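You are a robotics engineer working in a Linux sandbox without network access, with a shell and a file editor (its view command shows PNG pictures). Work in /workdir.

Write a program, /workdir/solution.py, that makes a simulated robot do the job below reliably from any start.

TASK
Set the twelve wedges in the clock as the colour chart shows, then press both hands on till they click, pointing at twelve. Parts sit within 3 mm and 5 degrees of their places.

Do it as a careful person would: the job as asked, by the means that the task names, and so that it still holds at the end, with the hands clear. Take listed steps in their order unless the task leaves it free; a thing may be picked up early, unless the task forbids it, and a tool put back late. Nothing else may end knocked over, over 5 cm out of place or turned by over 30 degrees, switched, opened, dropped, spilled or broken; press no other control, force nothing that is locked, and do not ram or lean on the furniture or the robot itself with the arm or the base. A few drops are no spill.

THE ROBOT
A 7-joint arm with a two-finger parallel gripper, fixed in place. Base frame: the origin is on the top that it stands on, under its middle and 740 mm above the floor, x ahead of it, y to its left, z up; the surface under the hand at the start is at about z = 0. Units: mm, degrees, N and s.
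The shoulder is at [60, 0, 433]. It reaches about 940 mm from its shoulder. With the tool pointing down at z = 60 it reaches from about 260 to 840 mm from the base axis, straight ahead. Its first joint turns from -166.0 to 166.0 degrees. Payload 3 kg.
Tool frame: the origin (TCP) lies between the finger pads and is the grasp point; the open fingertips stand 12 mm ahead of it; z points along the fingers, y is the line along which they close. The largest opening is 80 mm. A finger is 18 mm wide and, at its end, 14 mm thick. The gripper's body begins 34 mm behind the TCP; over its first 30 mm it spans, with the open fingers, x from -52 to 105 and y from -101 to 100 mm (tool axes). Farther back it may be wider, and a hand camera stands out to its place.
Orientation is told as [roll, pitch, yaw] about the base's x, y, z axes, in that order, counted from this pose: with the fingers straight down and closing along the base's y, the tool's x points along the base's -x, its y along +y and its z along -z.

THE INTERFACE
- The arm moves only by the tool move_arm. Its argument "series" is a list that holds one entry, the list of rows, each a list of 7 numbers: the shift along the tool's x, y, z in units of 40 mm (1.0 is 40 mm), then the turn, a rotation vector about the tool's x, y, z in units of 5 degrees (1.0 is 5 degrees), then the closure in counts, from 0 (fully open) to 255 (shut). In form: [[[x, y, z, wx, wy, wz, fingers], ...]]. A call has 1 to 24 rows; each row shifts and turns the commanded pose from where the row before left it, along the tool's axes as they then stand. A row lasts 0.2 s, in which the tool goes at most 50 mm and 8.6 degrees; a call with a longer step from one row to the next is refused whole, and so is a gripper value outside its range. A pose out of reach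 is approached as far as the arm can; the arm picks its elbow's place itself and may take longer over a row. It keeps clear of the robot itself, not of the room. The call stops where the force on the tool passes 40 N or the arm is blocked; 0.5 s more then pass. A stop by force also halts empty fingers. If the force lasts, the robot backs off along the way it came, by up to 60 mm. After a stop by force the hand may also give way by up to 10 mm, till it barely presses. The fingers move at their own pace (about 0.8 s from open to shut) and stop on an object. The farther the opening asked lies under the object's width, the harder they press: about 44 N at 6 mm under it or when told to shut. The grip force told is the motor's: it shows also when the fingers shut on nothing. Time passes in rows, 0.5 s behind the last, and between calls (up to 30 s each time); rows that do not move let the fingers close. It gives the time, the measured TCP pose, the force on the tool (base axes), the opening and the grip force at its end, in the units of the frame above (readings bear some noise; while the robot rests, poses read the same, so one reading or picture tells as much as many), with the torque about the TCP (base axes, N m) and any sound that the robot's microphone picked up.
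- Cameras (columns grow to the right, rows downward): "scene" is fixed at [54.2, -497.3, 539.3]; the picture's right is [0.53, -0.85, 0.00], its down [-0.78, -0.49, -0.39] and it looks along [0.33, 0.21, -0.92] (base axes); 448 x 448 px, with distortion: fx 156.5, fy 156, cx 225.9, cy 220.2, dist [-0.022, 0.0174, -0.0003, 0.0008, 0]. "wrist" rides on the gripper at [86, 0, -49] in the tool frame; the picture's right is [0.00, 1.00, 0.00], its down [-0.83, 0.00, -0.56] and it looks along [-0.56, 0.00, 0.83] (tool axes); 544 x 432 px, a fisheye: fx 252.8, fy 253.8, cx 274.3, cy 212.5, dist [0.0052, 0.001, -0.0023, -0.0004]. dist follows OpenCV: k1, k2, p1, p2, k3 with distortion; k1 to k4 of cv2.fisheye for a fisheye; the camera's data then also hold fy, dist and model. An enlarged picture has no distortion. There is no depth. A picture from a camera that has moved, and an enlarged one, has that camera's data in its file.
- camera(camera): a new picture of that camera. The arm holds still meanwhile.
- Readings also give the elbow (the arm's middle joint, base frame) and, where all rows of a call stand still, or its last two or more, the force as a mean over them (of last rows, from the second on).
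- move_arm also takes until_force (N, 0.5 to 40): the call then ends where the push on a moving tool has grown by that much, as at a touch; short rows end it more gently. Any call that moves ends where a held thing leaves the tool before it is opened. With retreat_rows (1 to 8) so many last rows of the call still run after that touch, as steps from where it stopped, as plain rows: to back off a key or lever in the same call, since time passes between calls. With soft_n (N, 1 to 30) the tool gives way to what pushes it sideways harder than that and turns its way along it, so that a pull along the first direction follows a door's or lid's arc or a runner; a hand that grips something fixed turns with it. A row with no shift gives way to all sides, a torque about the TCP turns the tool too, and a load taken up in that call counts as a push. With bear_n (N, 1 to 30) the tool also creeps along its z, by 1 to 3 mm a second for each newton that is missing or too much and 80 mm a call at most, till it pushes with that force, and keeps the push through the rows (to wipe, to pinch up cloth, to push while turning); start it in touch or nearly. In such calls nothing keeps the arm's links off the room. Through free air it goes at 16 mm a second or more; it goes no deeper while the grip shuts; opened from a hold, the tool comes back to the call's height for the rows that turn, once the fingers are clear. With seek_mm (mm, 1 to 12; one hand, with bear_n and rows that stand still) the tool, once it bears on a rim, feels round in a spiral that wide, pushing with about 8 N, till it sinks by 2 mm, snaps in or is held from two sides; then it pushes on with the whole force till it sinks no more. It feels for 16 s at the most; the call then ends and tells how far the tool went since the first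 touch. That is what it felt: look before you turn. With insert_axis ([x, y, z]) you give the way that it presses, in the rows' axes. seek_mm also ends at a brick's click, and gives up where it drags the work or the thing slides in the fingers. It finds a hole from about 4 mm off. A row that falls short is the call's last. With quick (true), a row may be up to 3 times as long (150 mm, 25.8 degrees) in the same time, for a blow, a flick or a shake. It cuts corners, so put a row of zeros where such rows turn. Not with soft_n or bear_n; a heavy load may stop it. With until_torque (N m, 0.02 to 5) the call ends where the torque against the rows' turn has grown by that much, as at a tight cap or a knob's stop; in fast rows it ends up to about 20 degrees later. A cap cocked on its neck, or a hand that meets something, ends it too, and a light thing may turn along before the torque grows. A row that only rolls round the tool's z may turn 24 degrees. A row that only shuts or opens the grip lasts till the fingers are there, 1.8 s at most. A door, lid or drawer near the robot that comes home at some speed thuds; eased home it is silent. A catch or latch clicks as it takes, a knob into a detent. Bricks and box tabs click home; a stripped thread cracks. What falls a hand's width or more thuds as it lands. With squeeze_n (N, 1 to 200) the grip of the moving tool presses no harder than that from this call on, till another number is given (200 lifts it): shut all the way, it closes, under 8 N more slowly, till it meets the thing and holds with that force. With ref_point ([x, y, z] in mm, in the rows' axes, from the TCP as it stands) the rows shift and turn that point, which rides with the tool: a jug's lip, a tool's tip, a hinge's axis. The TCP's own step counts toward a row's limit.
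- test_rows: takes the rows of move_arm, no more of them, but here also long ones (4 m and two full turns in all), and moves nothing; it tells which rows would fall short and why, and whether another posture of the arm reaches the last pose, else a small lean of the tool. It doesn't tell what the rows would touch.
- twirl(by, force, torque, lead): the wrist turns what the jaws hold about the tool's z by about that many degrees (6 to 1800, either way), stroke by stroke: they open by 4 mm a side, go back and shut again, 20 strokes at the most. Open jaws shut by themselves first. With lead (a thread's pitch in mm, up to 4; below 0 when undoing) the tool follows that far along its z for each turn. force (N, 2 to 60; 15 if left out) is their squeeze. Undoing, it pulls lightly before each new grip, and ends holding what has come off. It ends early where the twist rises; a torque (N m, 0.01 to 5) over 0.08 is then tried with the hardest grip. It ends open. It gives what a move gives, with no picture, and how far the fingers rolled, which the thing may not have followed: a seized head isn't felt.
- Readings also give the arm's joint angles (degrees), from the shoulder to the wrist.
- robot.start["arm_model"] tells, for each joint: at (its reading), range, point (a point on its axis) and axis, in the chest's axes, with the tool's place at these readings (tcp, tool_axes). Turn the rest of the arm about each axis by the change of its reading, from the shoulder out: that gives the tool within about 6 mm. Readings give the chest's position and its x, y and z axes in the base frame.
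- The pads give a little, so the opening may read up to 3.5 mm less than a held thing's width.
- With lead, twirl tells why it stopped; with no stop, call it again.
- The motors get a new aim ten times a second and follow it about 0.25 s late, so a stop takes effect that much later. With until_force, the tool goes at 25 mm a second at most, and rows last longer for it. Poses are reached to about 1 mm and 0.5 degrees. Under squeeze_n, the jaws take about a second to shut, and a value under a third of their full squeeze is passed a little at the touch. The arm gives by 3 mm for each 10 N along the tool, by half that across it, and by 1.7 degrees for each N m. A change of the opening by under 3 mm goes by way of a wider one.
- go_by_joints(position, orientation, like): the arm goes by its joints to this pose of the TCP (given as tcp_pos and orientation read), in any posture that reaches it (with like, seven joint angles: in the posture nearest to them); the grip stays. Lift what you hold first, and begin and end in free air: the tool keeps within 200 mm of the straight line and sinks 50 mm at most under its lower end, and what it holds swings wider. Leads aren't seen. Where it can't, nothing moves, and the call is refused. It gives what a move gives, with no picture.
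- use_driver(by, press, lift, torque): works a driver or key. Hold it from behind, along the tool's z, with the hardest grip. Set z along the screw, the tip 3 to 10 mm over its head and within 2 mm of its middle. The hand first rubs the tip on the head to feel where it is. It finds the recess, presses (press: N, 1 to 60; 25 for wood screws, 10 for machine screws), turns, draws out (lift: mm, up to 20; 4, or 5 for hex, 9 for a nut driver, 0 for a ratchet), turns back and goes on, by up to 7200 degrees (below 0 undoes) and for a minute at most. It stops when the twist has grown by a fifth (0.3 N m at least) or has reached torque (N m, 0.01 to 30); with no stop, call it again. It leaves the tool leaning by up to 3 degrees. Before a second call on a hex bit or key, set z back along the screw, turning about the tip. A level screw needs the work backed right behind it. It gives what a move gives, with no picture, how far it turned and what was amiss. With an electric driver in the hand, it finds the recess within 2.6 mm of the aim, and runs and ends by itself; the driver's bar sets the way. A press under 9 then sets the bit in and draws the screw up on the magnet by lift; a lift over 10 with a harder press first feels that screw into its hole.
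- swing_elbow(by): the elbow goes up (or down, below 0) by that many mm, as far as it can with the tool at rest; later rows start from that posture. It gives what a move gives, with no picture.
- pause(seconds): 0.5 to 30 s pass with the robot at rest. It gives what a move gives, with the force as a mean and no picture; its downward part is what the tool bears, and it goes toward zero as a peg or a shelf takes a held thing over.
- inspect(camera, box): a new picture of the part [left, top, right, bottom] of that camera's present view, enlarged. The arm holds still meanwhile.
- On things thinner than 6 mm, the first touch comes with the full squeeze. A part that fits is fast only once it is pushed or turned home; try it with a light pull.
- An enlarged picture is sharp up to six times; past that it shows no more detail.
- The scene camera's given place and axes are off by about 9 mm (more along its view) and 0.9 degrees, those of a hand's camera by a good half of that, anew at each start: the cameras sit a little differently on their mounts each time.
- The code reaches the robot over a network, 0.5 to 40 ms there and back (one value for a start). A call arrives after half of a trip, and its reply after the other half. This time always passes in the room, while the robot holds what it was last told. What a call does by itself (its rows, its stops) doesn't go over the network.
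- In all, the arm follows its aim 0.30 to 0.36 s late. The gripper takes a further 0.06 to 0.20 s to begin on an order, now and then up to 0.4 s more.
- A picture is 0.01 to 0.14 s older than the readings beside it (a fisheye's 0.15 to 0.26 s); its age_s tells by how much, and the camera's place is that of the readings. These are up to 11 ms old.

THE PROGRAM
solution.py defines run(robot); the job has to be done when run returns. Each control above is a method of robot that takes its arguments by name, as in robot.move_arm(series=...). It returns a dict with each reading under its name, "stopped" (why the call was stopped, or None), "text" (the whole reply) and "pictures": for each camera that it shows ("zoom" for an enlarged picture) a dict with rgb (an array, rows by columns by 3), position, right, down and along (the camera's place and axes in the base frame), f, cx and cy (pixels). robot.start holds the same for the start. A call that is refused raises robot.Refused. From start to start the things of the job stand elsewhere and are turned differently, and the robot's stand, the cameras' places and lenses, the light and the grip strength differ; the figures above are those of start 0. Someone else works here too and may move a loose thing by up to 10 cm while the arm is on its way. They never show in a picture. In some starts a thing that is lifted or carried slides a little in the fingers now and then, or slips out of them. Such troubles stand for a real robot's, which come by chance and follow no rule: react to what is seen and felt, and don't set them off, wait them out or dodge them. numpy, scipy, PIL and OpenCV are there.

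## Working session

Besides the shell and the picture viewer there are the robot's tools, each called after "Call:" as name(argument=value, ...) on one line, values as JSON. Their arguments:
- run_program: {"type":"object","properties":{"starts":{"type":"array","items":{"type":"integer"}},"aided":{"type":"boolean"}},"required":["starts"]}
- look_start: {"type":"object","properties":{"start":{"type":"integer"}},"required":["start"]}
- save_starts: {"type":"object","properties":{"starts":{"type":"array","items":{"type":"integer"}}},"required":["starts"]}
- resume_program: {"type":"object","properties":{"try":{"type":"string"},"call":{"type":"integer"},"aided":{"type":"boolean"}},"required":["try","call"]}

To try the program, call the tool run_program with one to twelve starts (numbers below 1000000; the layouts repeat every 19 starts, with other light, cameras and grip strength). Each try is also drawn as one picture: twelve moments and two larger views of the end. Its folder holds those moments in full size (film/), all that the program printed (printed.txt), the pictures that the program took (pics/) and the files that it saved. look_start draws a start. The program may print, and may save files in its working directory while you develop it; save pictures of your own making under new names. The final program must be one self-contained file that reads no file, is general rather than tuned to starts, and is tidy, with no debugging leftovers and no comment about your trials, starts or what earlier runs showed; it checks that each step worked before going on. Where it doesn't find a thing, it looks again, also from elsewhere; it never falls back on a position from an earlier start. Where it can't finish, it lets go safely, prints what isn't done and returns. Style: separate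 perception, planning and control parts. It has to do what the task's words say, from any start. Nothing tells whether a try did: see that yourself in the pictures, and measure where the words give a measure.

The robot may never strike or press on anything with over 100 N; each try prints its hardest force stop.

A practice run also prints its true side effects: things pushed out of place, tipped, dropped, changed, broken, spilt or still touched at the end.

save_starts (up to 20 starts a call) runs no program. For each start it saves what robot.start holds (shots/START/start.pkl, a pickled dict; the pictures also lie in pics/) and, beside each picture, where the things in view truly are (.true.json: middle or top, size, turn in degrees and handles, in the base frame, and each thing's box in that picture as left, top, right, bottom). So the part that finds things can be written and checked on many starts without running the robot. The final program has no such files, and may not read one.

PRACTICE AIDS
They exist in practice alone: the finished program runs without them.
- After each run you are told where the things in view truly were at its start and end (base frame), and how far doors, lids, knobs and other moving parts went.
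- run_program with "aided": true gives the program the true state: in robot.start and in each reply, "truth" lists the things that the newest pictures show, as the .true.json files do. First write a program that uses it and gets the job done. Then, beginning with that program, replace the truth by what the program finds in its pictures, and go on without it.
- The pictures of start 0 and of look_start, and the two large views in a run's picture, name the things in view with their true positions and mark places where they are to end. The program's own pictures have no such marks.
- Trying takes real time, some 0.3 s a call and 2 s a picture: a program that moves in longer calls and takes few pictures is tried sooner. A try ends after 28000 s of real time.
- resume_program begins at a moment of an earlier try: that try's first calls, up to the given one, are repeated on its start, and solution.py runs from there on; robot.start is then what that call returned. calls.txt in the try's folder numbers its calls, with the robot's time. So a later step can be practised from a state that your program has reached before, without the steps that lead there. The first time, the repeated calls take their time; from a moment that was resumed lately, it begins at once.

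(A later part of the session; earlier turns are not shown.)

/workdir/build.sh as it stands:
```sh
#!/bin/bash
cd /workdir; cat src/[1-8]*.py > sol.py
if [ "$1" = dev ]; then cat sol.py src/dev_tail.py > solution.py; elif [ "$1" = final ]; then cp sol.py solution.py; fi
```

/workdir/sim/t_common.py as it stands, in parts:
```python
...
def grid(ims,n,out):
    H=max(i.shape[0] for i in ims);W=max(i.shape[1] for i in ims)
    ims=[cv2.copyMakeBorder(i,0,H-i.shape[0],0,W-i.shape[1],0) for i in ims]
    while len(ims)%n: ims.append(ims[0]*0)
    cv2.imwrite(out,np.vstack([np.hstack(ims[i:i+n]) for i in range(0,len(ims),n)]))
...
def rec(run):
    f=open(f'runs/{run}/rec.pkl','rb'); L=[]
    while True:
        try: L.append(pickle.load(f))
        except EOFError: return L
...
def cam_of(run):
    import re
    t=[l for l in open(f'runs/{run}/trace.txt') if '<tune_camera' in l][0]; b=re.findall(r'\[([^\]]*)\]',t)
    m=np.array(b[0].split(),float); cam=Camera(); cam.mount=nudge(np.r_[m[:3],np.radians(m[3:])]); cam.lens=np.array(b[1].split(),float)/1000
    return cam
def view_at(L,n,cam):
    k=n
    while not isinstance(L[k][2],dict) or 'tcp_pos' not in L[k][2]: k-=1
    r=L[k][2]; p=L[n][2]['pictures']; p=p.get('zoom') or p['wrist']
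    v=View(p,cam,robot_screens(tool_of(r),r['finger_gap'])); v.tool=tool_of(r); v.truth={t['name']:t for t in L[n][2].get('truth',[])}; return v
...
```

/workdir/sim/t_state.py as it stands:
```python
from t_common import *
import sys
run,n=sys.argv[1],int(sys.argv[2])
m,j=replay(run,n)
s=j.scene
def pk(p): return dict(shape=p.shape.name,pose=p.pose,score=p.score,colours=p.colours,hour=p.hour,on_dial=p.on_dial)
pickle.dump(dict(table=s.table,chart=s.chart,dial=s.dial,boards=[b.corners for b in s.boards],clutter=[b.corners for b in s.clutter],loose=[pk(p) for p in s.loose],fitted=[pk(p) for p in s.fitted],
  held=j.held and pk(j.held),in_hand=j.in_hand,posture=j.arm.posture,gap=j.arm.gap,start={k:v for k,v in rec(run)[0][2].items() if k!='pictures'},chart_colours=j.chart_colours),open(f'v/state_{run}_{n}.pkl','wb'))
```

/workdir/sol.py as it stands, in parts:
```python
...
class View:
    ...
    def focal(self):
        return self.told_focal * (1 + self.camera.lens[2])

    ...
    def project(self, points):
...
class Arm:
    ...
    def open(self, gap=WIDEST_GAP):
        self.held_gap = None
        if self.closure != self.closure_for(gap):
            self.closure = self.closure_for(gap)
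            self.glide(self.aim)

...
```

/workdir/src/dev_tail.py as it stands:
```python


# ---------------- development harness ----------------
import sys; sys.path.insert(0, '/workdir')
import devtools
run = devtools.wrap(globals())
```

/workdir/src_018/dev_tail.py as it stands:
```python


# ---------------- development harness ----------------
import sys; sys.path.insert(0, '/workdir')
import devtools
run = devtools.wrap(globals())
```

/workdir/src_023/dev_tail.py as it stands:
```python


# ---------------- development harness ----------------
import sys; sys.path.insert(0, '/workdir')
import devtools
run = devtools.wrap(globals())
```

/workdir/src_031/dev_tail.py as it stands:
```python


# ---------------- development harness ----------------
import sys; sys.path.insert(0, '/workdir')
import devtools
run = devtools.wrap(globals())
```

View /workdir/v/a.png

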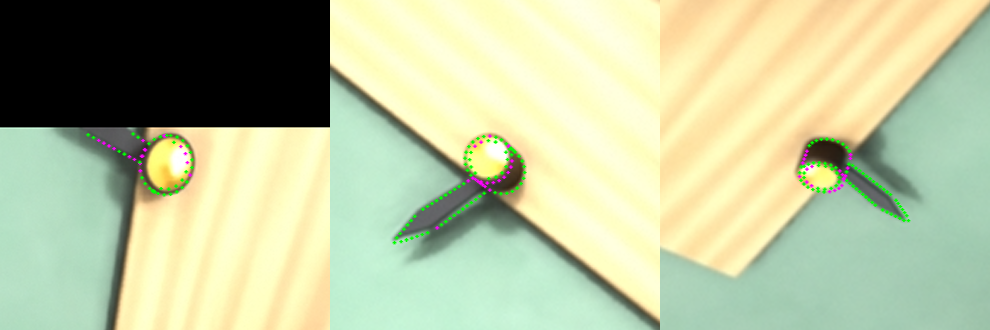

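```bash
cd /workdir && ./build.sh && python - <<'E'
import re,ast
s=open('sol.py').read(); t=ast.parse(s)
names=[]
for n in ast.walk(t):
    if isinstance(n,(ast.FunctionDef,ast.ClassDef)): names.append(n.name)
for n in t.body:
    if isinstance(n,ast.Assign):
        for x in ast.walk(n.targets[0]):
            if isinstance(x,ast.Name): names.append(x.id)
print([n for n in names if len(re.findall(r'\b'+n+r'\b',s))<2])
import collections
print(collections.Counter(min(len(l)//5*5,140) for l in s.splitlines() if len(l)>118))
print(len(s.splitlines()))
E
python -m pyflakes sol.py 2>&1 | head; awk 'length>128{print FILENAME": "FNR": "length}' src/*.py
```

```text
['run', '__add__', '__post_init__']
Counter({120: 29, 125: 19, 130: 10, 115: 6, 135: 1})
2498
python3.13: No module named pyflakes
src/30_planning.py: 377: 131
src/30_planning.py: 540: 130
src/30_planning.py: 559: 134
src/30_planning.py: 564: 134
src/30_planning.py: 602: 129
src/30_planning.py: 605: 129
src/30_planning.py: 611: 137
src/30_planning.py: 645: 129
src/30_planning.py: 653: 130
src/30_planning.py: 665: 131
src/40_control.py: 14: 129
src/40_control.py: 100: 129
src/40_control.py: 107: 131
src/40_control.py: 322: 130
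src/40_control.py: 389: 130
src/40_control.py: 650: 132
```

```bash
cd /workdir && echo '{}' > dev.json && ./build.sh final && rm -rf src_034 && cp -r src src_034 && tail -12 solution.py
```

```text
            print(f"Done: all parts sit within {distance:.1f} mm and {degrees:.1f} degrees of their places, both hands pressed on.")


def run(robot):
    job = Job(robot)
    try:
        job.work()
    except (Stuck, robot.Refused) as reason:
        print(f"Stopped early: {reason}.")
    with contextlib.suppress(Slipped, robot.Refused):
        job.finish()
    job.report()
```

Call:
run_program(starts=[76,77,78,79,80,81,82,83,84,85,86,87])

```text
start 76: the program ran to its end; ended at 913 s after 547 calls; force stops 0; side effects: none; picture: runs/034_start76/film.png
truly, at the start (base frame, mm): clock dial middle [310.0, -214.0, 25.0], turned -96.0 degrees; yellow wedge middle [179.0, -529.0, 16.0], turned -5.0 degrees; orange wedge middle [266.0, -15.0, 19.0], turned 151.0 degrees; red wedge middle [328.0, -636.0, 11.0], turned 90.0 degrees; pink wedge middle [317.0, 77.0, 19.0], turned -86.0 degrees; purple wedge middle [234.0, 191.0, 15.0], turned 173.0 degrees; blue wedge middle [310.0, -427.0, 19.0], turned -92.0 degrees; teal wedge middle [368.0, 3.0, 19.0], turned 126.0 degrees; green wedge middle [145.0, -429.0, 11.0], turned 147.0 degrees; brown wedge middle [246.0, 96.0, 19.0], turned 128.0 degrees; black wedge middle [299.0, -502.0, 19.0], turned -32.0 degrees; grey wedge middle [308.0, 144.0, 19.0], turned -80.0 degrees; white wedge middle [100.0, -612.0, 11.0], turned -99.0 degrees; hour hand middle [371.0, 123.0, 14.0], turned 125.0 degrees; minute hand middle [373.0, -559.0, 15.0], turned -151.0 degrees; colour chart middle [595.0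, -74.0, 133.0], turned -88.0 degrees
truly, at the end (base frame, mm): clock dial middle [307.0, -212.0, 25.0], turned -96.0 degrees; yellow wedge middle [390.0, -220.0, 31.0], turned -96.0 degrees; orange wedge middle [372.0, -265.0, 31.0], turned -126.0 degrees; red wedge middle [335.0, -295.0, 31.0], turned -156.0 degrees; pink wedge middle [288.0, -303.0, 31.0], turned 174.0 degrees; purple wedge middle [243.0, -286.0, 31.0], turned 144.0 degrees; blue wedge middle [213.0, -249.0, 31.0], turned 114.0 degrees; teal wedge middle [205.0, -201.0, 31.0], turned 85.0 degrees; green wedge middle [222.0, -157.0, 31.0], turned 54.0 degrees; brown wedge middle [260.0, -126.0, 31.0], turned 24.0 degrees; black wedge middle [307.0, -118.0, 31.0], turned -6.0 degrees; grey wedge middle [352.0, -136.0, 31.0], turned -36.0 degrees; white wedge middle [382.0, -173.0, 31.0], turned -66.0 degrees; hour hand middle [311.0, -212.0, 35.0], turned -96.0 degrees; minute hand middle [318.0, -213.0, 49.0], turned -96.0 degrees; colour chart middle [595.0, -74.0, 133.0], turned -88.0 degrees
Done: all parts sit within 0.6 mm and 0.6 degrees of their places, both hands pressed on.

start 77: the program ran to its end; ended at 759 s after 461 calls; force stops 0; side effects: none; picture: runs/034_start77/film.png
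truly, at the start (base frame, mm): clock dial middle [246.0, 299.0, 25.0], turned 0.0 degrees; yellow wedge middle [205.0, 0.0, 19.0], turned 174.0 degrees; orange wedge middle [230.0, 497.0, 19.0], turned -85.0 degrees; red wedge middle [340.0, -92.0, 19.0], turned -18.0 degrees; pink wedge middle [317.0, 556.0, 19.0], turned -34.0 degrees; purple wedge middle [252.0, 750.0, 11.0], turned -118.0 degrees; blue wedge middle [309.0, 110.0, 19.0], turned 147.0 degrees; teal wedge middle [310.0, 497.0, 19.0], turned -91.0 degrees; green wedge middle [213.0, 97.0, 19.0], turned 35.0 degrees; brown wedge middle [230.0, 599.0, 19.0], turned 40.0 degrees; black wedge middle [310.0, 5.0, 19.0], turned -82.0 degrees; grey wedge middle [344.0, 702.0, 11.0], turned 118.0 degrees; white wedge middle [233.0, -174.0, 11.0], turned 72.0 degrees; hour hand middle [422.0, 615.0, 14.0], turned 154.0 degrees; minute hand middle [450.0, -6.0, 15.0], turned -108.0 degrees; wedge board middle [315.0, 5.0, 4.0], turned -90.0 degrees
truly, at the end (base frame, mm): clock dial middle [245.0, 300.0, 25.0], turned 0.0 degrees; yellow wedge middle [246.0, 383.0, 31.0], turned 0.0 degrees; orange wedge middle [292.0, 371.0, 31.0], turned -30.0 degrees; red wedge middle [326.0, 336.0, 31.0], turned -60.0 degrees; pink wedge middle [338.0, 289.0, 31.0], turned -90.0 degrees; purple wedge middle [325.0, 243.0, 31.0], turned -121.0 degrees; blue wedge middle [292.0, 209.0, 31.0], turned -150.0 degrees; teal wedge middle [245.0, 197.0, 31.0], turned 180.0 degrees; green wedge middle [198.0, 210.0, 31.0], turned 150.0 degrees; brown wedge middle [164.0, 244.0, 31.0], turned 120.0 degrees; black wedge middle [152.0, 290.0, 31.0], turned 90.0 degrees; grey wedge middle [164.0, 336.0, 31.0], turned 60.0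 degrees; white wedge middle [199.0, 371.0, 31.0], turned 30.0 degrees; hour hand middle [245.0, 304.0, 35.0], turned -1.0 degrees; minute hand middle [245.0, 310.0, 49.0], turned 0.0 degrees; wedge board middle [315.0, 565.0, 4.0], turned -90.0 degrees
Done: all parts sit within 0.5 mm and 0.8 degrees of their places, both hands pressed on.

start 78: the program ran to its end; ended at 891 s after 503 calls; force stops 0; side effects: none; picture: runs/034_start78/film.png
truly, at the start (base frame, mm): clock dial middle [325.0, -15.0, 25.0], turned -90.0 degrees; yellow wedge middle [187.0, -293.0, 18.0], turned 59.0 degrees; orange wedge middle [210.0, 211.0, 19.0], turned -91.0 degrees; red wedge middle [372.0, -460.0, 11.0], turned 152.0 degrees; pink wedge middle [296.0, 271.0, 19.0], turned -99.0 degrees; purple wedge middle [248.0, 376.0, 19.0], turned -155.0 degrees; blue wedge middle [309.0, -219.0, 19.0], turned -89.0 degrees; teal wedge middle [314.0, 166.0, 19.0], turned 25.0 degrees; green wedge middle [130.0, -213.0, 11.0], turned 38.0 degrees; brown wedge middle [216.0, 279.0, 19.0], turned -103.0 degrees; black wedge middle [313.0, -287.0, 19.0], turned -79.0 degrees; grey wedge middle [316.0, 362.0, 19.0], turned 64.0 degrees; white wedge middle [108.0, -448.0, 11.0], turned -134.0 degrees; hour hand middle [436.0, 307.0, 14.0], turned -51.0 degrees; minute hand middle [394.0, -244.0, 15.0], turned 88.0 degrees; wedge board middle [318.0, -287.0, 4.0], turned -87.0 degrees
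truly, at the end (base frame, mm): clock dial middle [324.0, -16.0, 25.0], turned -89.0 degrees; yellow wedge middle [408.0, -15.0, 31.0], turned -90.0 degrees; orange wedge middle [396.0, -62.0, 31.0], turned -120.0 degrees; red wedge middle [362.0, -96.0, 31.0], turned -150.0 degrees; pink wedge middle [315.0, -110.0, 31.0], turned -179.0 degrees; purple wedge middle [268.0, -98.0, 31.0], turned 151.0 degrees; blue wedge middle [234.0, -64.0, 31.0], turned 121.0 degrees; teal wedge middle [221.0, -18.0, 31.0], turned 91.0 degrees; green wedge middle [233.0, 29.0, 31.0], turned 61.0 degrees; brown wedge middle [267.0, 64.0, 31.0], turned 30.0 degrees; black wedge middle [313.0, 77.0, 31.0], turned 1.0 degrees; grey wedge middle [360.0, 64.0, 31.0], turned -30.0 degrees; white wedge middle [395.0, 31.0, 31.0], turned -59.0 degrees; hour hand middle [328.0, -15.0, 35.0], turned -86.0 degrees; minute hand middle [334.0, -16.0, 49.0], turned -89.0 degrees; wedge board middle [318.0, -287.0, 4.0], turned -87.0 degrees
Done: all parts sit within 0.6 mm and 2.5 degrees of their places, both hands pressed on.

start 79: the program ran to its end; ended at 648 s after 401 calls; force stops 0; side effects: none; picture: runs/034_start79/film.png
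truly, at the start (base frame, mm): clock dial middle [353.0, 193.0, 25.0], turned -141.0 degrees; yellow wedge middle [220.0, -131.0, 19.0], turned 117.0 degrees; orange wedge middle [583.0, 249.0, 19.0], turned -129.0 degrees; red wedge middle [368.0, -347.0, 11.0], turned 162.0 degrees; pink wedge middle [688.0, 242.0, 19.0], turned -138.0 degrees; purple wedge middle [758.0, 398.0, 11.0], turned -19.0 degrees; blue wedge middle [373.0, -125.0, 19.0], turned -132.0 degrees; teal wedge middle [661.0, 163.0, 19.0], turned 88.0 degrees; green wedge middle [335.0, -68.0, 19.0], turned 166.0 degrees; brown wedge middle [631.0, 297.0, 19.0], turned -141.0 degrees; black wedge middle [293.0, -145.0, 19.0], turned -127.0 degrees; grey wedge middle [787.0, 323.0, 14.0], turned 79.0 degrees; white wedge middle [243.0, -318.0, 11.0], turned 19.0 degrees; hour hand middle [764.0, 234.0, 14.0], turned -49.0 degrees; minute hand middle [549.0, -235.0, 7.0], turned 54.0 degrees; wedge board middle [692.0, 238.0, 4.0], turned -134.0 degrees
truly, at the end (base frame, mm): clock dial middle [353.0, 192.0, 25.0], turned -141.0 degrees; yellow wedge middle [406.0, 128.0, 31.0], turned -141.0 degrees; orange wedge middle [362.0, 108.0, 31.0], turned -170.0 degrees; red wedge middle [314.0, 112.0, 31.0], turned 159.0 degrees; pink wedge middle [274.0, 141.0, 31.0], turned 130.0 degrees; purple wedge middle [254.0, 185.0, 31.0], turned 99.0 degrees; blue wedge middle [259.0, 232.0, 31.0], turned 69.0 degrees; teal wedge middle [288.0, 271.0, 31.0], turned 40.0 degrees; green wedge middle [331.0, 291.0, 31.0], turned 9.0 degrees; brown wedge middle [379.0, 287.0, 31.0], turned -20.0 degrees; black wedge middle [418.0, 259.0, 31.0], turned -51.0 degrees; grey wedge middle [438.0, 216.0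, 31.0], turned -81.0 degrees; white wedge middle [433.0, 167.0, 31.0], turned -110.0 degrees; hour hand middle [355.0, 189.0, 35.0], turned -140.0 degrees; minute hand middle [359.0, 184.0, 49.0], turned -141.0 degrees
Done: all parts sit within 0.8 mm and 0.7 degrees of their places, both hands pressed on.

start 80: the program ran to its end; ended at 761 s after 433 calls; force stops 0; side effects: none; picture: runs/034_start80/film.png
truly, at the start (base frame, mm): clock dial middle [292.0, 276.0, 25.0], turned -80.0 degrees; yellow wedge middle [243.0, 3.0, 19.0], turned -85.0 degrees; orange wedge middle [230.0, 508.0, 19.0], turned -86.0 degrees; red wedge middle [353.0, -84.0, 19.0], turned 8.0 degrees; pink wedge middle [346.0, 578.0, 19.0], turned 171.0 degrees; purple wedge middle [246.0, 674.0, 19.0], turned 87.0 degrees; blue wedge middle [376.0, 65.0, 19.0], turned 123.0 degrees; teal wedge middle [323.0, 481.0, 19.0], turned -18.0 degrees; green wedge middle [196.0, 65.0, 17.0], turned -62.0 degrees; brown wedge middle [231.0, 576.0, 19.0], turned -98.0 degrees; black wedge middle [327.0, -11.0, 19.0], turned -56.0 degrees; grey wedge middle [415.0, 621.0, 19.0], turned -20.0 degrees; white wedge middle [344.0, -156.0, 11.0], turned 105.0 degrees; hour hand middle [444.0, 540.0, 13.0], turned 90.0 degrees; minute hand middle [589.0, 7.0, 7.0], turned 151.0 degrees; wedge board middle [328.0, 4.0, 4.0], turned -89.0 degrees
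truly, at the end (base frame, mm): clock dial middle [292.0, 275.0, 25.0], turned -79.0 degrees; yellow wedge middle [374.0, 291.0, 31.0], turned -80.0 degrees; orange wedge middle [370.0, 242.0, 31.0], turned -109.0 degrees; red wedge middle [343.0, 203.0, 31.0], turned -140.0 degrees; pink wedge middle [300.0, 182.0, 31.0], turned -170.0 degrees; purple wedge middle [252.0, 186.0, 31.0], turned 160.0 degrees; blue wedge middle [212.0, 213.0, 31.0], turned 131.0 degrees; teal wedge middle [191.0, 256.0, 31.0], turned 101.0 degrees; green wedge middle [195.0, 304.0, 31.0], turned 70.0 degrees; brown wedge middle [222.0, 344.0, 31.0], turned 40.0 degrees; black wedge middle [265.0, 365.0, 31.0], turned 10.0 degrees; grey wedge middle [313.0, 361.0, 31.0], turned -19.0 degrees; white wedge middle [353.0, 334.0, 31.0], turned -50.0 degrees; hour hand middle [296.0, 276.0, 35.0], turned -79.0 degrees; minute hand middle [302.0, 277.0, 49.0], turned -80.0 degrees; wedge board middle [316.0, 575.0, 4.0], turned -91.0 degrees
Done: all parts sit within 0.6 mm and 0.8 degrees of their places, both hands pressed on.

start 81: the program ran to its end; ended at 881 s after 506 calls; force stops 0; side effects: none; picture: runs/034_start81/film.png
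truly, at the start (base frame, mm): clock dial middle [325.0, 185.0, 25.0], turned -90.0 degrees; yellow wedge middle [239.0, -131.0, 19.0], turned 103.0 degrees; orange wedge middle [236.0, 353.0, 18.0], turned -133.0 degrees; red wedge middle [379.0, -180.0, 19.0], turned -122.0 degrees; pink wedge middle [320.0, 492.0, 19.0], turned -18.0 degrees; purple wedge middle [230.0, 533.0, 19.0], turned -97.0 degrees; blue wedge middle [356.0, 1.0, 19.0], turned -27.0 degrees; teal wedge middle [333.0, 368.0, 19.0], turned 176.0 degrees; green wedge middle [185.0, 8.0, 11.0], turned -178.0 degrees; brown wedge middle [230.0, 465.0, 19.0], turned -97.0 degrees; black wedge middle [327.0, -83.0, 19.0], turned -165.0 degrees; grey wedge middle [286.0, 606.0, 11.0], turned 173.0 degrees; white wedge middle [279.0, -198.0, 19.0], turned 51.0 degrees; hour hand middle [402.0, 462.0, 14.0], turned -30.0 degrees; minute hand middle [411.0, -91.0, 15.0], turned 135.0 degrees; wedge board middle [314.0, -103.0, 4.0], turned -81.0 degrees
truly, at the end (base frame, mm): clock dial middle [326.0, 184.0, 25.0], turned -90.0 degrees; yellow wedge middle [409.0, 184.0, 31.0], turned -91.0 degrees; orange wedge middle [396.0, 137.0, 31.0], turned -120.0 degrees; red wedge middle [362.0, 104.0, 31.0], turned -150.0 degrees; pink wedge middle [316.0, 91.0, 31.0], turned 179.0 degrees; purple wedge middle [269.0, 104.0, 31.0], turned 149.0 degrees; blue wedge middle [235.0, 138.0, 31.0], turned 119.0 degrees; teal wedge middle [222.0, 185.0, 31.0], turned 90.0 degrees; green wedge middle [235.0, 232.0, 31.0], turned 60.0 degrees; brown wedge middle [270.0, 266.0, 31.0], turned 30.0 degrees; black wedge middle [317.0, 277.0, 31.0], turned 0.0 degrees; grey wedge middle [363.0, 264.0, 31.0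], turned -30.0 degrees; white wedge middle [397.0, 230.0, 31.0], turned -60.0 degrees; hour hand middle [330.0, 184.0, 35.0], turned -91.0 degrees; minute hand middle [336.0, 185.0, 49.0], turned -89.0 degrees; wedge board middle [315.0, 465.0, 4.0], turned -90.0 degrees
Done: all parts sit within 0.7 mm and 0.9 degrees of their places, both hands pressed on.

start 82: the program ran to its end; ended at 828 s after 519 calls; force stops 0; side effects: none; picture: runs/034_start82/film.png
truly, at the start (base frame, mm): clock dial middle [238.0, 299.0, 25.0], turned -91.0 degrees; yellow wedge middle [290.0, 27.0, 19.0], turned 125.0 degrees; orange wedge middle [239.0, 467.0, 19.0], turned -94.0 degrees; red wedge middle [377.0, -118.0, 16.0], turned -154.0 degrees; pink wedge middle [378.0, 569.0, 19.0], turned 101.0 degrees; purple wedge middle [205.0, 727.0, 11.0], turned -50.0 degrees; blue wedge middle [362.0, 94.0, 19.0], turned 104.0 degrees; teal wedge middle [380.0, 497.0, 19.0], turned 79.0 degrees; green wedge middle [215.0, 80.0, 19.0], turned -54.0 degrees; brown wedge middle [279.0, 553.0, 19.0], turned -111.0 degrees; black wedge middle [376.0, 5.0, 19.0], turned -4.0 degrees; grey wedge middle [334.0, 666.0, 19.0], turned 142.0 degrees; white wedge middle [208.0, -166.0, 11.0], turned 57.0 degrees; hour hand middle [450.0, 559.0, 12.0], turned 73.0 degrees; minute hand middle [484.0, -14.0, 7.0], turned 23.0 degrees; colour chart middle [590.0, 505.0, 133.0], turned -90.0 degrees
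truly, at the end (base frame, mm): clock dial middle [240.0, 295.0, 25.0], turned -90.0 degrees; yellow wedge middle [323.0, 295.0, 31.0], turned -90.0 degrees; orange wedge middle [311.0, 248.0, 31.0], turned -120.0 degrees; red wedge middle [277.0, 214.0, 31.0], turned -150.0 degrees; pink wedge middle [230.0, 201.0, 31.0], turned 180.0 degrees; purple wedge middle [184.0, 214.0, 31.0], turned 149.0 degrees; blue wedge middle [150.0, 248.0, 31.0], turned 120.0 degrees; teal wedge middle [137.0, 295.0, 31.0], turned 90.0 degrees; green wedge middle [150.0, 341.0, 31.0], turned 60.0 degrees; brown wedge middle [184.0, 375.0, 31.0], turned 30.0 degrees; black wedge middle [230.0, 387.0, 31.0], turned 0.0 degrees; grey wedge middle [276.0, 375.0, 31.0], turned -30.0 degrees; white wedge middle [311.0, 341.0, 31.0], turned -60.0 degrees; hour hand middle [244.0, 294.0, 35.0], turned -91.0 degrees; minute hand middle [251.0, 295.0, 49.0], turned -89.0 degrees; wedge board middle [315.0, 565.0, 4.0], turned -90.0 degrees
Done: all parts sit within 0.7 mm and 0.9 degrees of their places, both hands pressed on.

start 83: the program ran to its end; ended at 719 s after 422 calls; force stops 0; side effects: none; picture: runs/034_start83/film.png
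truly, at the start (base frame, mm): clock dial middle [370.0, 34.0, 25.0], turned 142.0 degrees; yellow wedge middle [146.0, -160.0, 19.0], turned 177.0 degrees; orange wedge middle [514.0, 189.0, 19.0], turned -130.0 degrees; red wedge middle [208.0, -321.0, 19.0], turned -21.0 degrees; pink wedge middle [648.0, 198.0, 19.0], turned -126.0 degrees; purple wedge middle [693.0, 340.0, 11.0], turned 121.0 degrees; blue wedge middle [328.0, -212.0, 19.0], turned 137.0 degrees; teal wedge middle [576.0, 110.0, 19.0], turned -21.0 degrees; green wedge middle [199.0, -95.0, 19.0], turned -112.0 degrees; brown wedge middle [562.0, 237.0, 19.0], turned -142.0 degrees; black wedge middle [271.0, -261.0, 19.0], turned 73.0 degrees; grey wedge middle [750.0, 262.0, 11.0], turned 46.0 degrees; white wedge middle [69.0, -262.0, 11.0], turned 107.0 degrees; hour hand middle [723.0, 139.0, 14.0], turned 143.0 degrees; minute hand middle [501.0, -357.0, 7.0], turned -13.0 degrees; colour chart middle [799.0, -16.0, 133.0], turned -141.0 degrees
truly, at the end (base frame, mm): clock dial middle [370.0, 34.0, 25.0], turned 142.0 degrees; yellow wedge middle [318.0, -31.0, 31.0], turned 142.0 degrees; orange wedge middle [290.0, 8.0, 31.0], turned 112.0 degrees; red wedge middle [283.0, 55.0, 31.0], turned 81.0 degrees; pink wedge middle [303.0, 99.0, 31.0], turned 52.0 degrees; purple wedge middle [341.0, 129.0, 31.0], turned 22.0 degrees; blue wedge middle [389.0, 134.0, 31.0], turned -8.0 degrees; teal wedge middle [433.0, 115.0, 31.0], turned -38.0 degrees; green wedge middle [462.0, 77.0, 31.0], turned -68.0 degrees; brown wedge middle [468.0, 29.0, 31.0], turned -98.0 degrees; black wedge middle [449.0, -16.0, 31.0], turned -128.0 degrees; grey wedge middle [410.0, -45.0, 31.0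], turned -158.0 degrees; white wedge middle [362.0, -50.0, 31.0], turned 172.0 degrees; hour hand middle [367.0, 31.0, 35.0], turned 142.0 degrees; minute hand middle [363.0, 26.0, 49.0], turned 142.0 degrees; wedge board middle [622.0, 177.0, 4.0], turned -135.0 degrees
The wedge 9 slipped out of the fingers.
Done: all parts sit within 0.6 mm and 0.6 degrees of their places, both hands pressed on.

start 84: the program ran to its end; ended at 997 s after 574 calls; force stops 0; side effects: none; picture: runs/034_start84/film.png
truly, at the start (base frame, mm): clock dial middle [325.0, 185.0, 25.0], turned -90.0 degrees; yellow wedge middle [191.0, -163.0, 17.0], turned 100.0 degrees; orange wedge middle [230.0, 397.0, 19.0], turned -85.0 degrees; red wedge middle [304.0, -231.0, 16.0], turned 8.0 degrees; pink wedge middle [310.0, 465.0, 19.0], turned -93.0 degrees; purple wedge middle [390.0, 647.0, 11.0], turned -174.0 degrees; blue wedge middle [305.0, 4.0, 17.0], turned -154.0 degrees; teal wedge middle [307.0, 347.0, 16.0], turned -173.0 degrees; green wedge middle [239.0, -14.0, 19.0], turned 174.0 degrees; brown wedge middle [252.0, 482.0, 19.0], turned -90.0 degrees; black wedge middle [287.0, -125.0, 19.0], turned 143.0 degrees; grey wedge middle [418.0, 546.0, 19.0], turned 75.0 degrees; white wedge middle [198.0, -289.0, 11.0], turned 74.0 degrees; hour hand middle [443.0, 389.0, 13.0], turned 145.0 degrees; minute hand middle [429.0, -118.0, 15.0], turned 83.0 degrees; wedge board middle [315.0, 465.0, 4.0], turned -90.0 degrees
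truly, at the end (base frame, mm): clock dial middle [324.0, 184.0, 25.0], turned -90.0 degrees; yellow wedge middle [407.0, 184.0, 31.0], turned -90.0 degrees; orange wedge middle [395.0, 138.0, 31.0], turned -120.0 degrees; red wedge middle [361.0, 103.0, 31.0], turned -150.0 degrees; pink wedge middle [315.0, 91.0, 31.0], turned 180.0 degrees; purple wedge middle [268.0, 104.0, 31.0], turned 150.0 degrees; blue wedge middle [234.0, 137.0, 31.0], turned 120.0 degrees; teal wedge middle [222.0, 184.0, 31.0], turned 90.0 degrees; green wedge middle [234.0, 230.0, 31.0], turned 60.0 degrees; brown wedge middle [268.0, 264.0, 31.0], turned 30.0 degrees; black wedge middle [315.0, 277.0, 31.0], turned 0.0 degrees; grey wedge middle [361.0, 265.0, 31.0], turned -30.0 degrees; white wedge middle [395.0, 230.0, 31.0], turned -60.0 degrees; hour hand middle [328.0, 184.0, 35.0], turned -90.0 degrees; minute hand middle [335.0, 184.0, 49.0], turned -90.0 degrees; wedge board middle [315.0, 465.0, 4.0], turned -90.0 degrees
The wedge 6 slipped out of the fingers.
Done: all parts sit within 1.1 mm and 0.5 degrees of their places, both hands pressed on.

start 85: the program ran to its end; ended at 683 s after 399 calls; force stops 0; side effects: none; picture: runs/034_start85/film.png
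truly, at the start (base frame, mm): clock dial middle [356.0, -85.0, 25.0], turned -131.0 degrees; yellow wedge middle [132.0, -213.0, 19.0], turned 72.0 degrees; orange wedge middle [446.0, 140.0, 19.0], turned -138.0 degrees; red wedge middle [87.0, -441.0, 11.0], turned 86.0 degrees; pink wedge middle [548.0, 116.0, 19.0], turned -147.0 degrees; purple wedge middle [556.0, 204.0, 19.0], turned -58.0 degrees; blue wedge middle [199.0, -241.0, 19.0], turned -138.0 degrees; teal wedge middle [494.0, 76.0, 19.0], turned -145.0 degrees; green wedge middle [178.0, -167.0, 19.0], turned -146.0 degrees; brown wedge middle [500.0, 180.0, 19.0], turned -150.0 degrees; black wedge middle [150.0, -289.0, 19.0], turned -128.0 degrees; grey wedge middle [667.0, 157.0, 15.0], turned -157.0 degrees; white wedge middle [26.0, -323.0, 17.0], turned 128.0 degrees; hour hand middle [649.0, 20.0, 14.0], turned -119.0 degrees; minute hand middle [265.0, -348.0, 22.0], turned 28.0 degrees; colour chart middle [681.0, -160.0, 133.0], turned -136.0 degrees
truly, at the end (base frame, mm): clock dial middle [356.0, -85.0, 25.0], turned -131.0 degrees; yellow wedge middle [419.0, -140.0, 31.0], turned -131.0 degrees; orange wedge middle [379.0, -167.0, 31.0], turned -161.0 degrees; red wedge middle [331.0, -170.0, 31.0], turned 170.0 degrees; pink wedge middle [288.0, -149.0, 31.0], turned 139.0 degrees; purple wedge middle [260.0, -110.0, 31.0], turned 109.0 degrees; blue wedge middle [257.0, -62.0, 31.0], turned 79.0 degrees; teal wedge middle [278.0, -18.0, 31.0], turned 50.0 degrees; green wedge middle [318.0, 9.0, 31.0], turned 19.0 degrees; brown wedge middle [366.0, 12.0, 31.0], turned -11.0 degrees; black wedge middle [410.0, -8.0, 31.0], turned -41.0 degrees; grey wedge middle [436.0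, -48.0, 31.0], turned -71.0 degrees; white wedge middle [440.0, -96.0, 31.0], turned -101.0 degrees; hour hand middle [359.0, -88.0, 35.0], turned -129.0 degrees; minute hand middle [364.0, -92.0, 49.0], turned -130.0 degrees; wedge board middle [551.0, 112.0, 4.0], turned -143.0 degrees
Done: all parts sit within 0.7 mm and 1.4 degrees of their places, both hands pressed on.

start 86: the program ran to its end; ended at 789 s after 445 calls; force stops 0; side effects: none; picture: runs/034_start86/film.png
truly, at the start (base frame, mm): clock dial middle [247.0, -200.0, 25.0], turned 92.0 degrees; yellow wedge middle [124.0, -523.0, 11.0], turned -56.0 degrees; orange wedge middle [230.0, -3.0, 19.0], turned -85.0 degrees; red wedge middle [261.0, -665.0, 11.0], turned -157.0 degrees; pink wedge middle [295.0, 123.0, 19.0], turned 64.0 degrees; purple wedge middle [249.0, 244.0, 11.0], turned -168.0 degrees; blue wedge middle [310.0, -427.0, 19.0], turned -92.0 degrees; teal wedge middle [381.0, -9.0, 19.0], turned 146.0 degrees; green wedge middle [171.0, -431.0, 15.0], turned -80.0 degrees; brown wedge middle [221.0, 126.0, 19.0], turned -11.0 degrees; black wedge middle [310.0, -495.0, 19.0], turned -82.0 degrees; grey wedge middle [391.0, 207.0, 11.0], turned -82.0 degrees; white wedge middle [149.0, -609.0, 11.0], turned -123.0 degrees; hour hand middle [418.0, 85.0, 14.0], turned -169.0 degrees; minute hand middle [405.0, -472.0, 15.0], turned 61.0 degrees; colour chart middle [579.0, -54.0, 133.0], turned -93.0 degrees
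truly, at the end (base frame, mm): clock dial middle [247.0, -199.0, 25.0], turned 92.0 degrees; yellow wedge middle [164.0, -203.0, 31.0], turned 92.0 degrees; orange wedge middle [175.0, -156.0, 31.0], turned 62.0 degrees; red wedge middle [207.0, -120.0, 31.0], turned 32.0 degrees; pink wedge middle [253.0, -106.0, 31.0], turned 2.0 degrees; purple wedge middle [300.0, -117.0, 31.0], turned -28.0 degrees; blue wedge middle [335.0, -149.0, 31.0], turned -58.0 degrees; teal wedge middle [349.0, -196.0, 31.0], turned -88.0 degrees; green wedge middle [338.0, -243.0, 31.0], turned -118.0 degrees; brown wedge middle [306.0, -278.0, 31.0], turned -148.0 degrees; black wedge middle [260.0, -292.0, 31.0], turned -178.0 degrees; grey wedge middle [213.0, -281.0, 31.0], turned 152.0 degrees; white wedge middle [178.0, -249.0, 31.0], turned 122.0 degrees; hour hand middle [243.0, -200.0, 35.0], turned 93.0 degrees; minute hand middle [236.0, -200.0, 49.0], turned 92.0 degrees; wedge board middle [315.0, -495.0, 4.0], turned -90.0 degrees
Done: all parts sit within 0.6 mm and 0.3 degrees of their places, both hands pressed on.

start 87: the program ran to its end; ended at 907 s after 544 calls; force stops 0; side effects: none; picture: runs/034_start87/film.png
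truly, at the start (base frame, mm): clock dial middle [499.0, -81.0, 25.0], turned -41.0 degrees; yellow wedge middle [575.0, -396.0, 11.0], turned -5.0 degrees; orange wedge middle [306.0, 19.0, 19.0], turned -40.0 degrees; red wedge middle [794.0, -387.0, 11.0], turned 46.0 degrees; pink wedge middle [315.0, 124.0, 19.0], turned -48.0 degrees; purple wedge middle [173.0, 152.0, 16.0], turned -118.0 degrees; blue wedge middle [689.0, -167.0, 18.0], turned 51.0 degrees; teal wedge middle [359.0, 57.0, 19.0], turned 125.0 degrees; green wedge middle [547.0, -322.0, 11.0], turned 41.0 degrees; brown wedge middle [258.0, 67.0, 19.0], turned -52.0 degrees; black wedge middle [757.0, -216.0, 19.0], turned -172.0 degrees; grey wedge middle [295.0, 204.0, 19.0], turned 18.0 degrees; white wedge middle [489.0, -428.0, 11.0], turned 42.0 degrees; hour hand middle [425.0, 217.0, 11.0], turned -72.0 degrees; minute hand middle [861.0, -210.0, 15.0], turned -32.0 degrees
truly, at the end (base frame, mm): clock dial middle [498.0, -81.0, 25.0], turned -40.0 degrees; yellow wedge middle [551.0, -18.0, 31.0], turned -40.0 degrees; orange wedge middle [579.0, -56.0, 31.0], turned -71.0 degrees; red wedge middle [582.0, -105.0, 31.0], turned -101.0 degrees; pink wedge middle [562.0, -149.0, 31.0], turned -130.0 degrees; purple wedge middle [522.0, -176.0, 31.0], turned -160.0 degrees; blue wedge middle [474.0, -180.0, 31.0], turned 170.0 degrees; teal wedge middle [431.0, -159.0, 31.0], turned 140.0 degrees; green wedge middle [403.0, -119.0, 31.0], turned 110.0 degrees; brown wedge middle [399.0, -71.0, 31.0], turned 79.0 degrees; black wedge middle [421.0, -28.0, 31.0], turned 50.0 degrees; grey wedge middle [460.0, 0.0, 31.0], turned 20.0 degrees; white wedge middle [508.0, 4.0, 31.0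], turned -10.0 degrees; hour hand middle [500.0, -78.0, 35.0], turned -43.0 degrees; minute hand middle [504.0, -72.0, 49.0], turned -39.0 degrees; wedge board middle [750.0, -257.0, 4.0], turned -56.0 degrees
The wedge 4 slipped out of the fingers.
The wedge 4 slipped out of the fingers.
The wedge 8 slipped out of the fingers.
Done: all parts sit within 0.8 mm and 2.5 degrees of their places, both hands pressed on.
```

```bash
cd /workdir; cp solution.py solution_034.py; ls runs/034_start87 runs/034_start87/film; python -c "
from PIL import Image; print(Image.open('runs/034_start87/film.png').size)"
```

```text
runs/034_start87:
calls.txt
film
film.png
pics
printed.txt
solution.py

runs/034_start87/film:
00_0s.png
01_26s.png
02_79s.png
03_118s.png
04_149s.png
05_224s.png
06_278s.png
07_385s.png
08_480s.png
09_595s.png
10_824s.png
11_907s.png
(1280, 1000)
```

View /workdir/runs/034_start87/film.png

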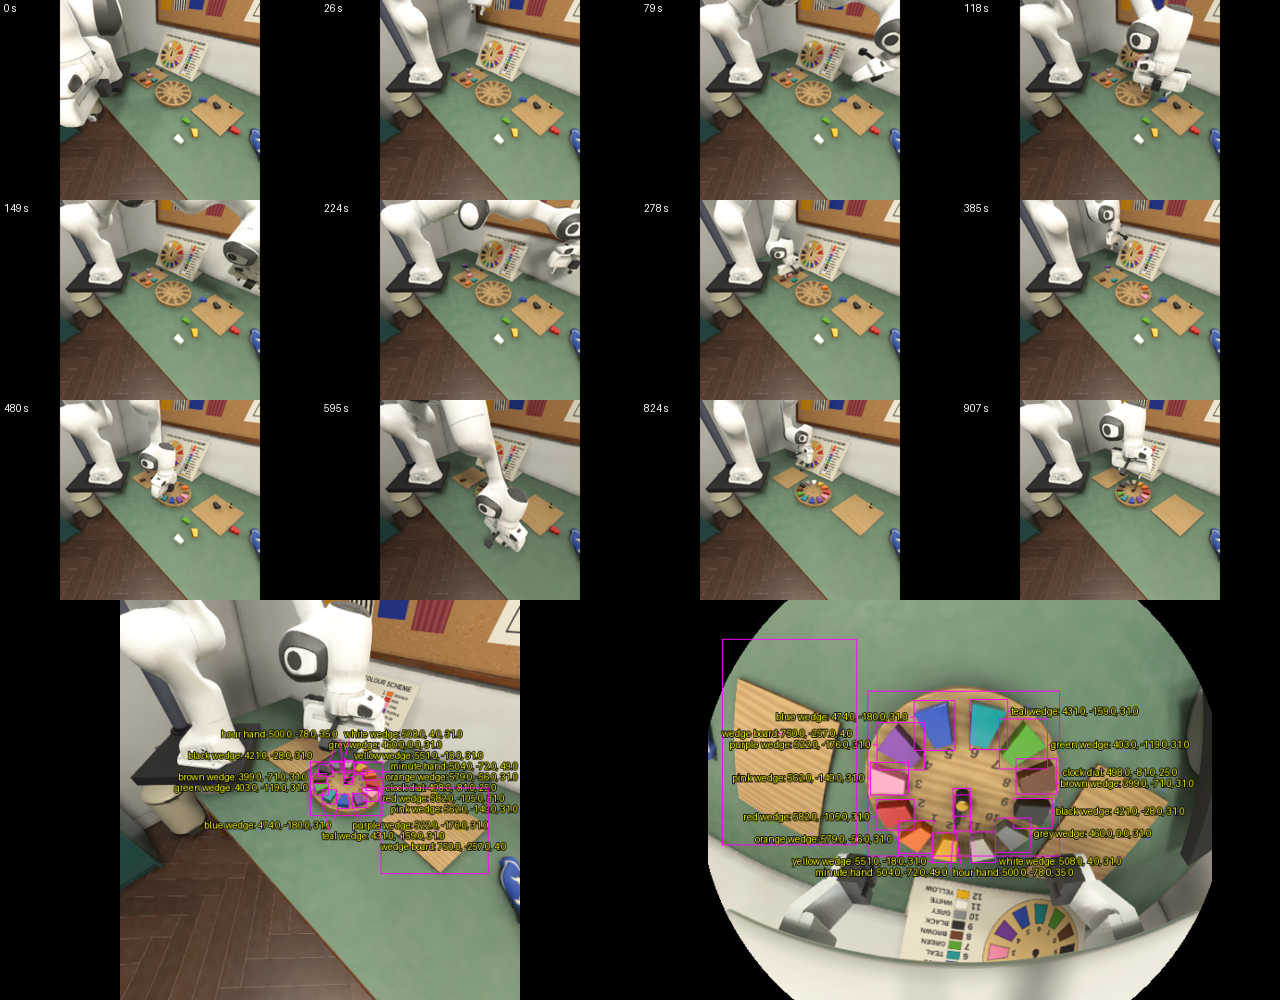

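```bash
cd /workdir && cat > t_a.py <<'E'
from t_common import *
run='023_start52'; L=rec(run); cam=cam_of(run)
last={}
for n,(nm,k,r) in enumerate(L):
    if isinstance(r,dict):
        for t in r.get('truth',[]):
            if 'wedge' in t['name'] and 'board' not in t['name'] and (t['tilt']>40 or last.get(t['name'],0)>40) and abs(t['tilt']-last.get(t['name'],0))>10: print(n,{k:v for k,v in t.items() if k!='box'})
            last[t['name']]=t.get('tilt',0)
print(last)
V=[view_at(L,n,cam) for n in (530,533,536)]
tr={}; [tr.update(v.truth) for v in V]
flip=[k for k,t in tr.items() if t.get('tilt',0)>90]
ims=[]
for nm in flip+['teal wedge']:
  for v in V:
    c=np.array(tr[nm]['centre'],float); u=v.project(c); h=36*v.focal[0]/np.linalg.norm(c-v.eye); k=150/h
    ims.append(cv2.warpAffine(v.rgb[...,::-1].astype(np.uint8),np.array([[k,0,150-k*u[0]],[0,k,150-k*u[1]]]),(300,300),flags=cv2.INTER_CUBIC))
grid(ims,3,'v/a.png')
E
python t_a.py; grep -h "check_seated .* hand" runs/03[1-3]*/trace.txt | awk '{printf "%s:%s ", $5, $NF}'; echo; cat shots/14/pics/*wrist*.true.json 2>/dev/null | head -c 600
```

```text
0 {'name': 'green wedge', 'centre': [167.0, -20.0, 14.0], 'size': [36.0, 44.0, 22.0], 'yaw': -87.0, 'tilt': 90, 'foot_top_z': [-8.0, 35.0]}
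284 {'name': 'green wedge', 'centre': [300.0, -30.0, 103.0], 'size': [36.0, 44.0, 22.0], 'yaw': 95.0, 'tilt': 126, 'foot_top_z': [75.0, 131.0]}
285 {'name': 'green wedge', 'centre': [400.0, -39.0, 60.0], 'size': [36.0, 44.0, 22.0], 'yaw': 138.0, 'tilt': 171, 'foot_top_z': [45.0, 74.0]}
{'clock dial': 0, 'yellow wedge': 0, 'orange wedge': 0, 'red wedge': 0, 'pink wedge': 0, 'purple wedge': 0, 'blue wedge': 0, 'teal wedge': 0, 'green wedge': 180, 'brown wedge': 0, 'black wedge': 0, 'grey wedge': 0, 'white wedge': 0, 'minute hand': 0, 'wedge board': 0, 'scarf': 0, 'hour hand': 0, 'colour chart': 0}
hour:0.07] minute:-0.02] hour:-0.39] minute:-0.26] hour:-0.75] minute:0.07] hour:-0.72] minute:-0.49] hour:0.34] minute:-0.16] hour:] minute:0.25] hour:-0.02] hour:0.87] minute:-1.04] hour:-0.44] minute:-1.43] hour:0.11] minute:-0.08] hour:-0.41] minute:-0.86] hour:0.29] minute:-0.02] hour:0.22] minute:-0.41] hour:-0.51] hour:-0.62] minute:-1.56] minute:-0.29] 
{"time_s": 0.0, "things": [{"name": "clock dial", "centre": [306.0, 179.0, 25.0], "size": [256.0, 276.0, 50.0], "yaw": -94.0, "tilt": 0, "foot_top_z": [0.0, 50.0], "box": [64, 49, 246, 248]}, {"name": "yellow wedge", "centre": [169.0, -116.0, 14.0], "size": [36.0, 44.0, 22.0], "yaw": -174.0, "tilt": 14, "foot_top_z": [-2.0, 30.0], "box": [-5, 95, 19, 130]}, {"name": "orange wedge", "centre": [230.0, 397.0, 19.0], "size": [36.0, 44.0, 22.0], "yaw": -85.0, "tilt": 0, "foot_top_z": [8.0, 30.0], "box": [301, 84, 338, 129]}, {"name": "red wedge", "centre": [426.0, -252.0, 11.0], "size": [36.0, 44.0
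```

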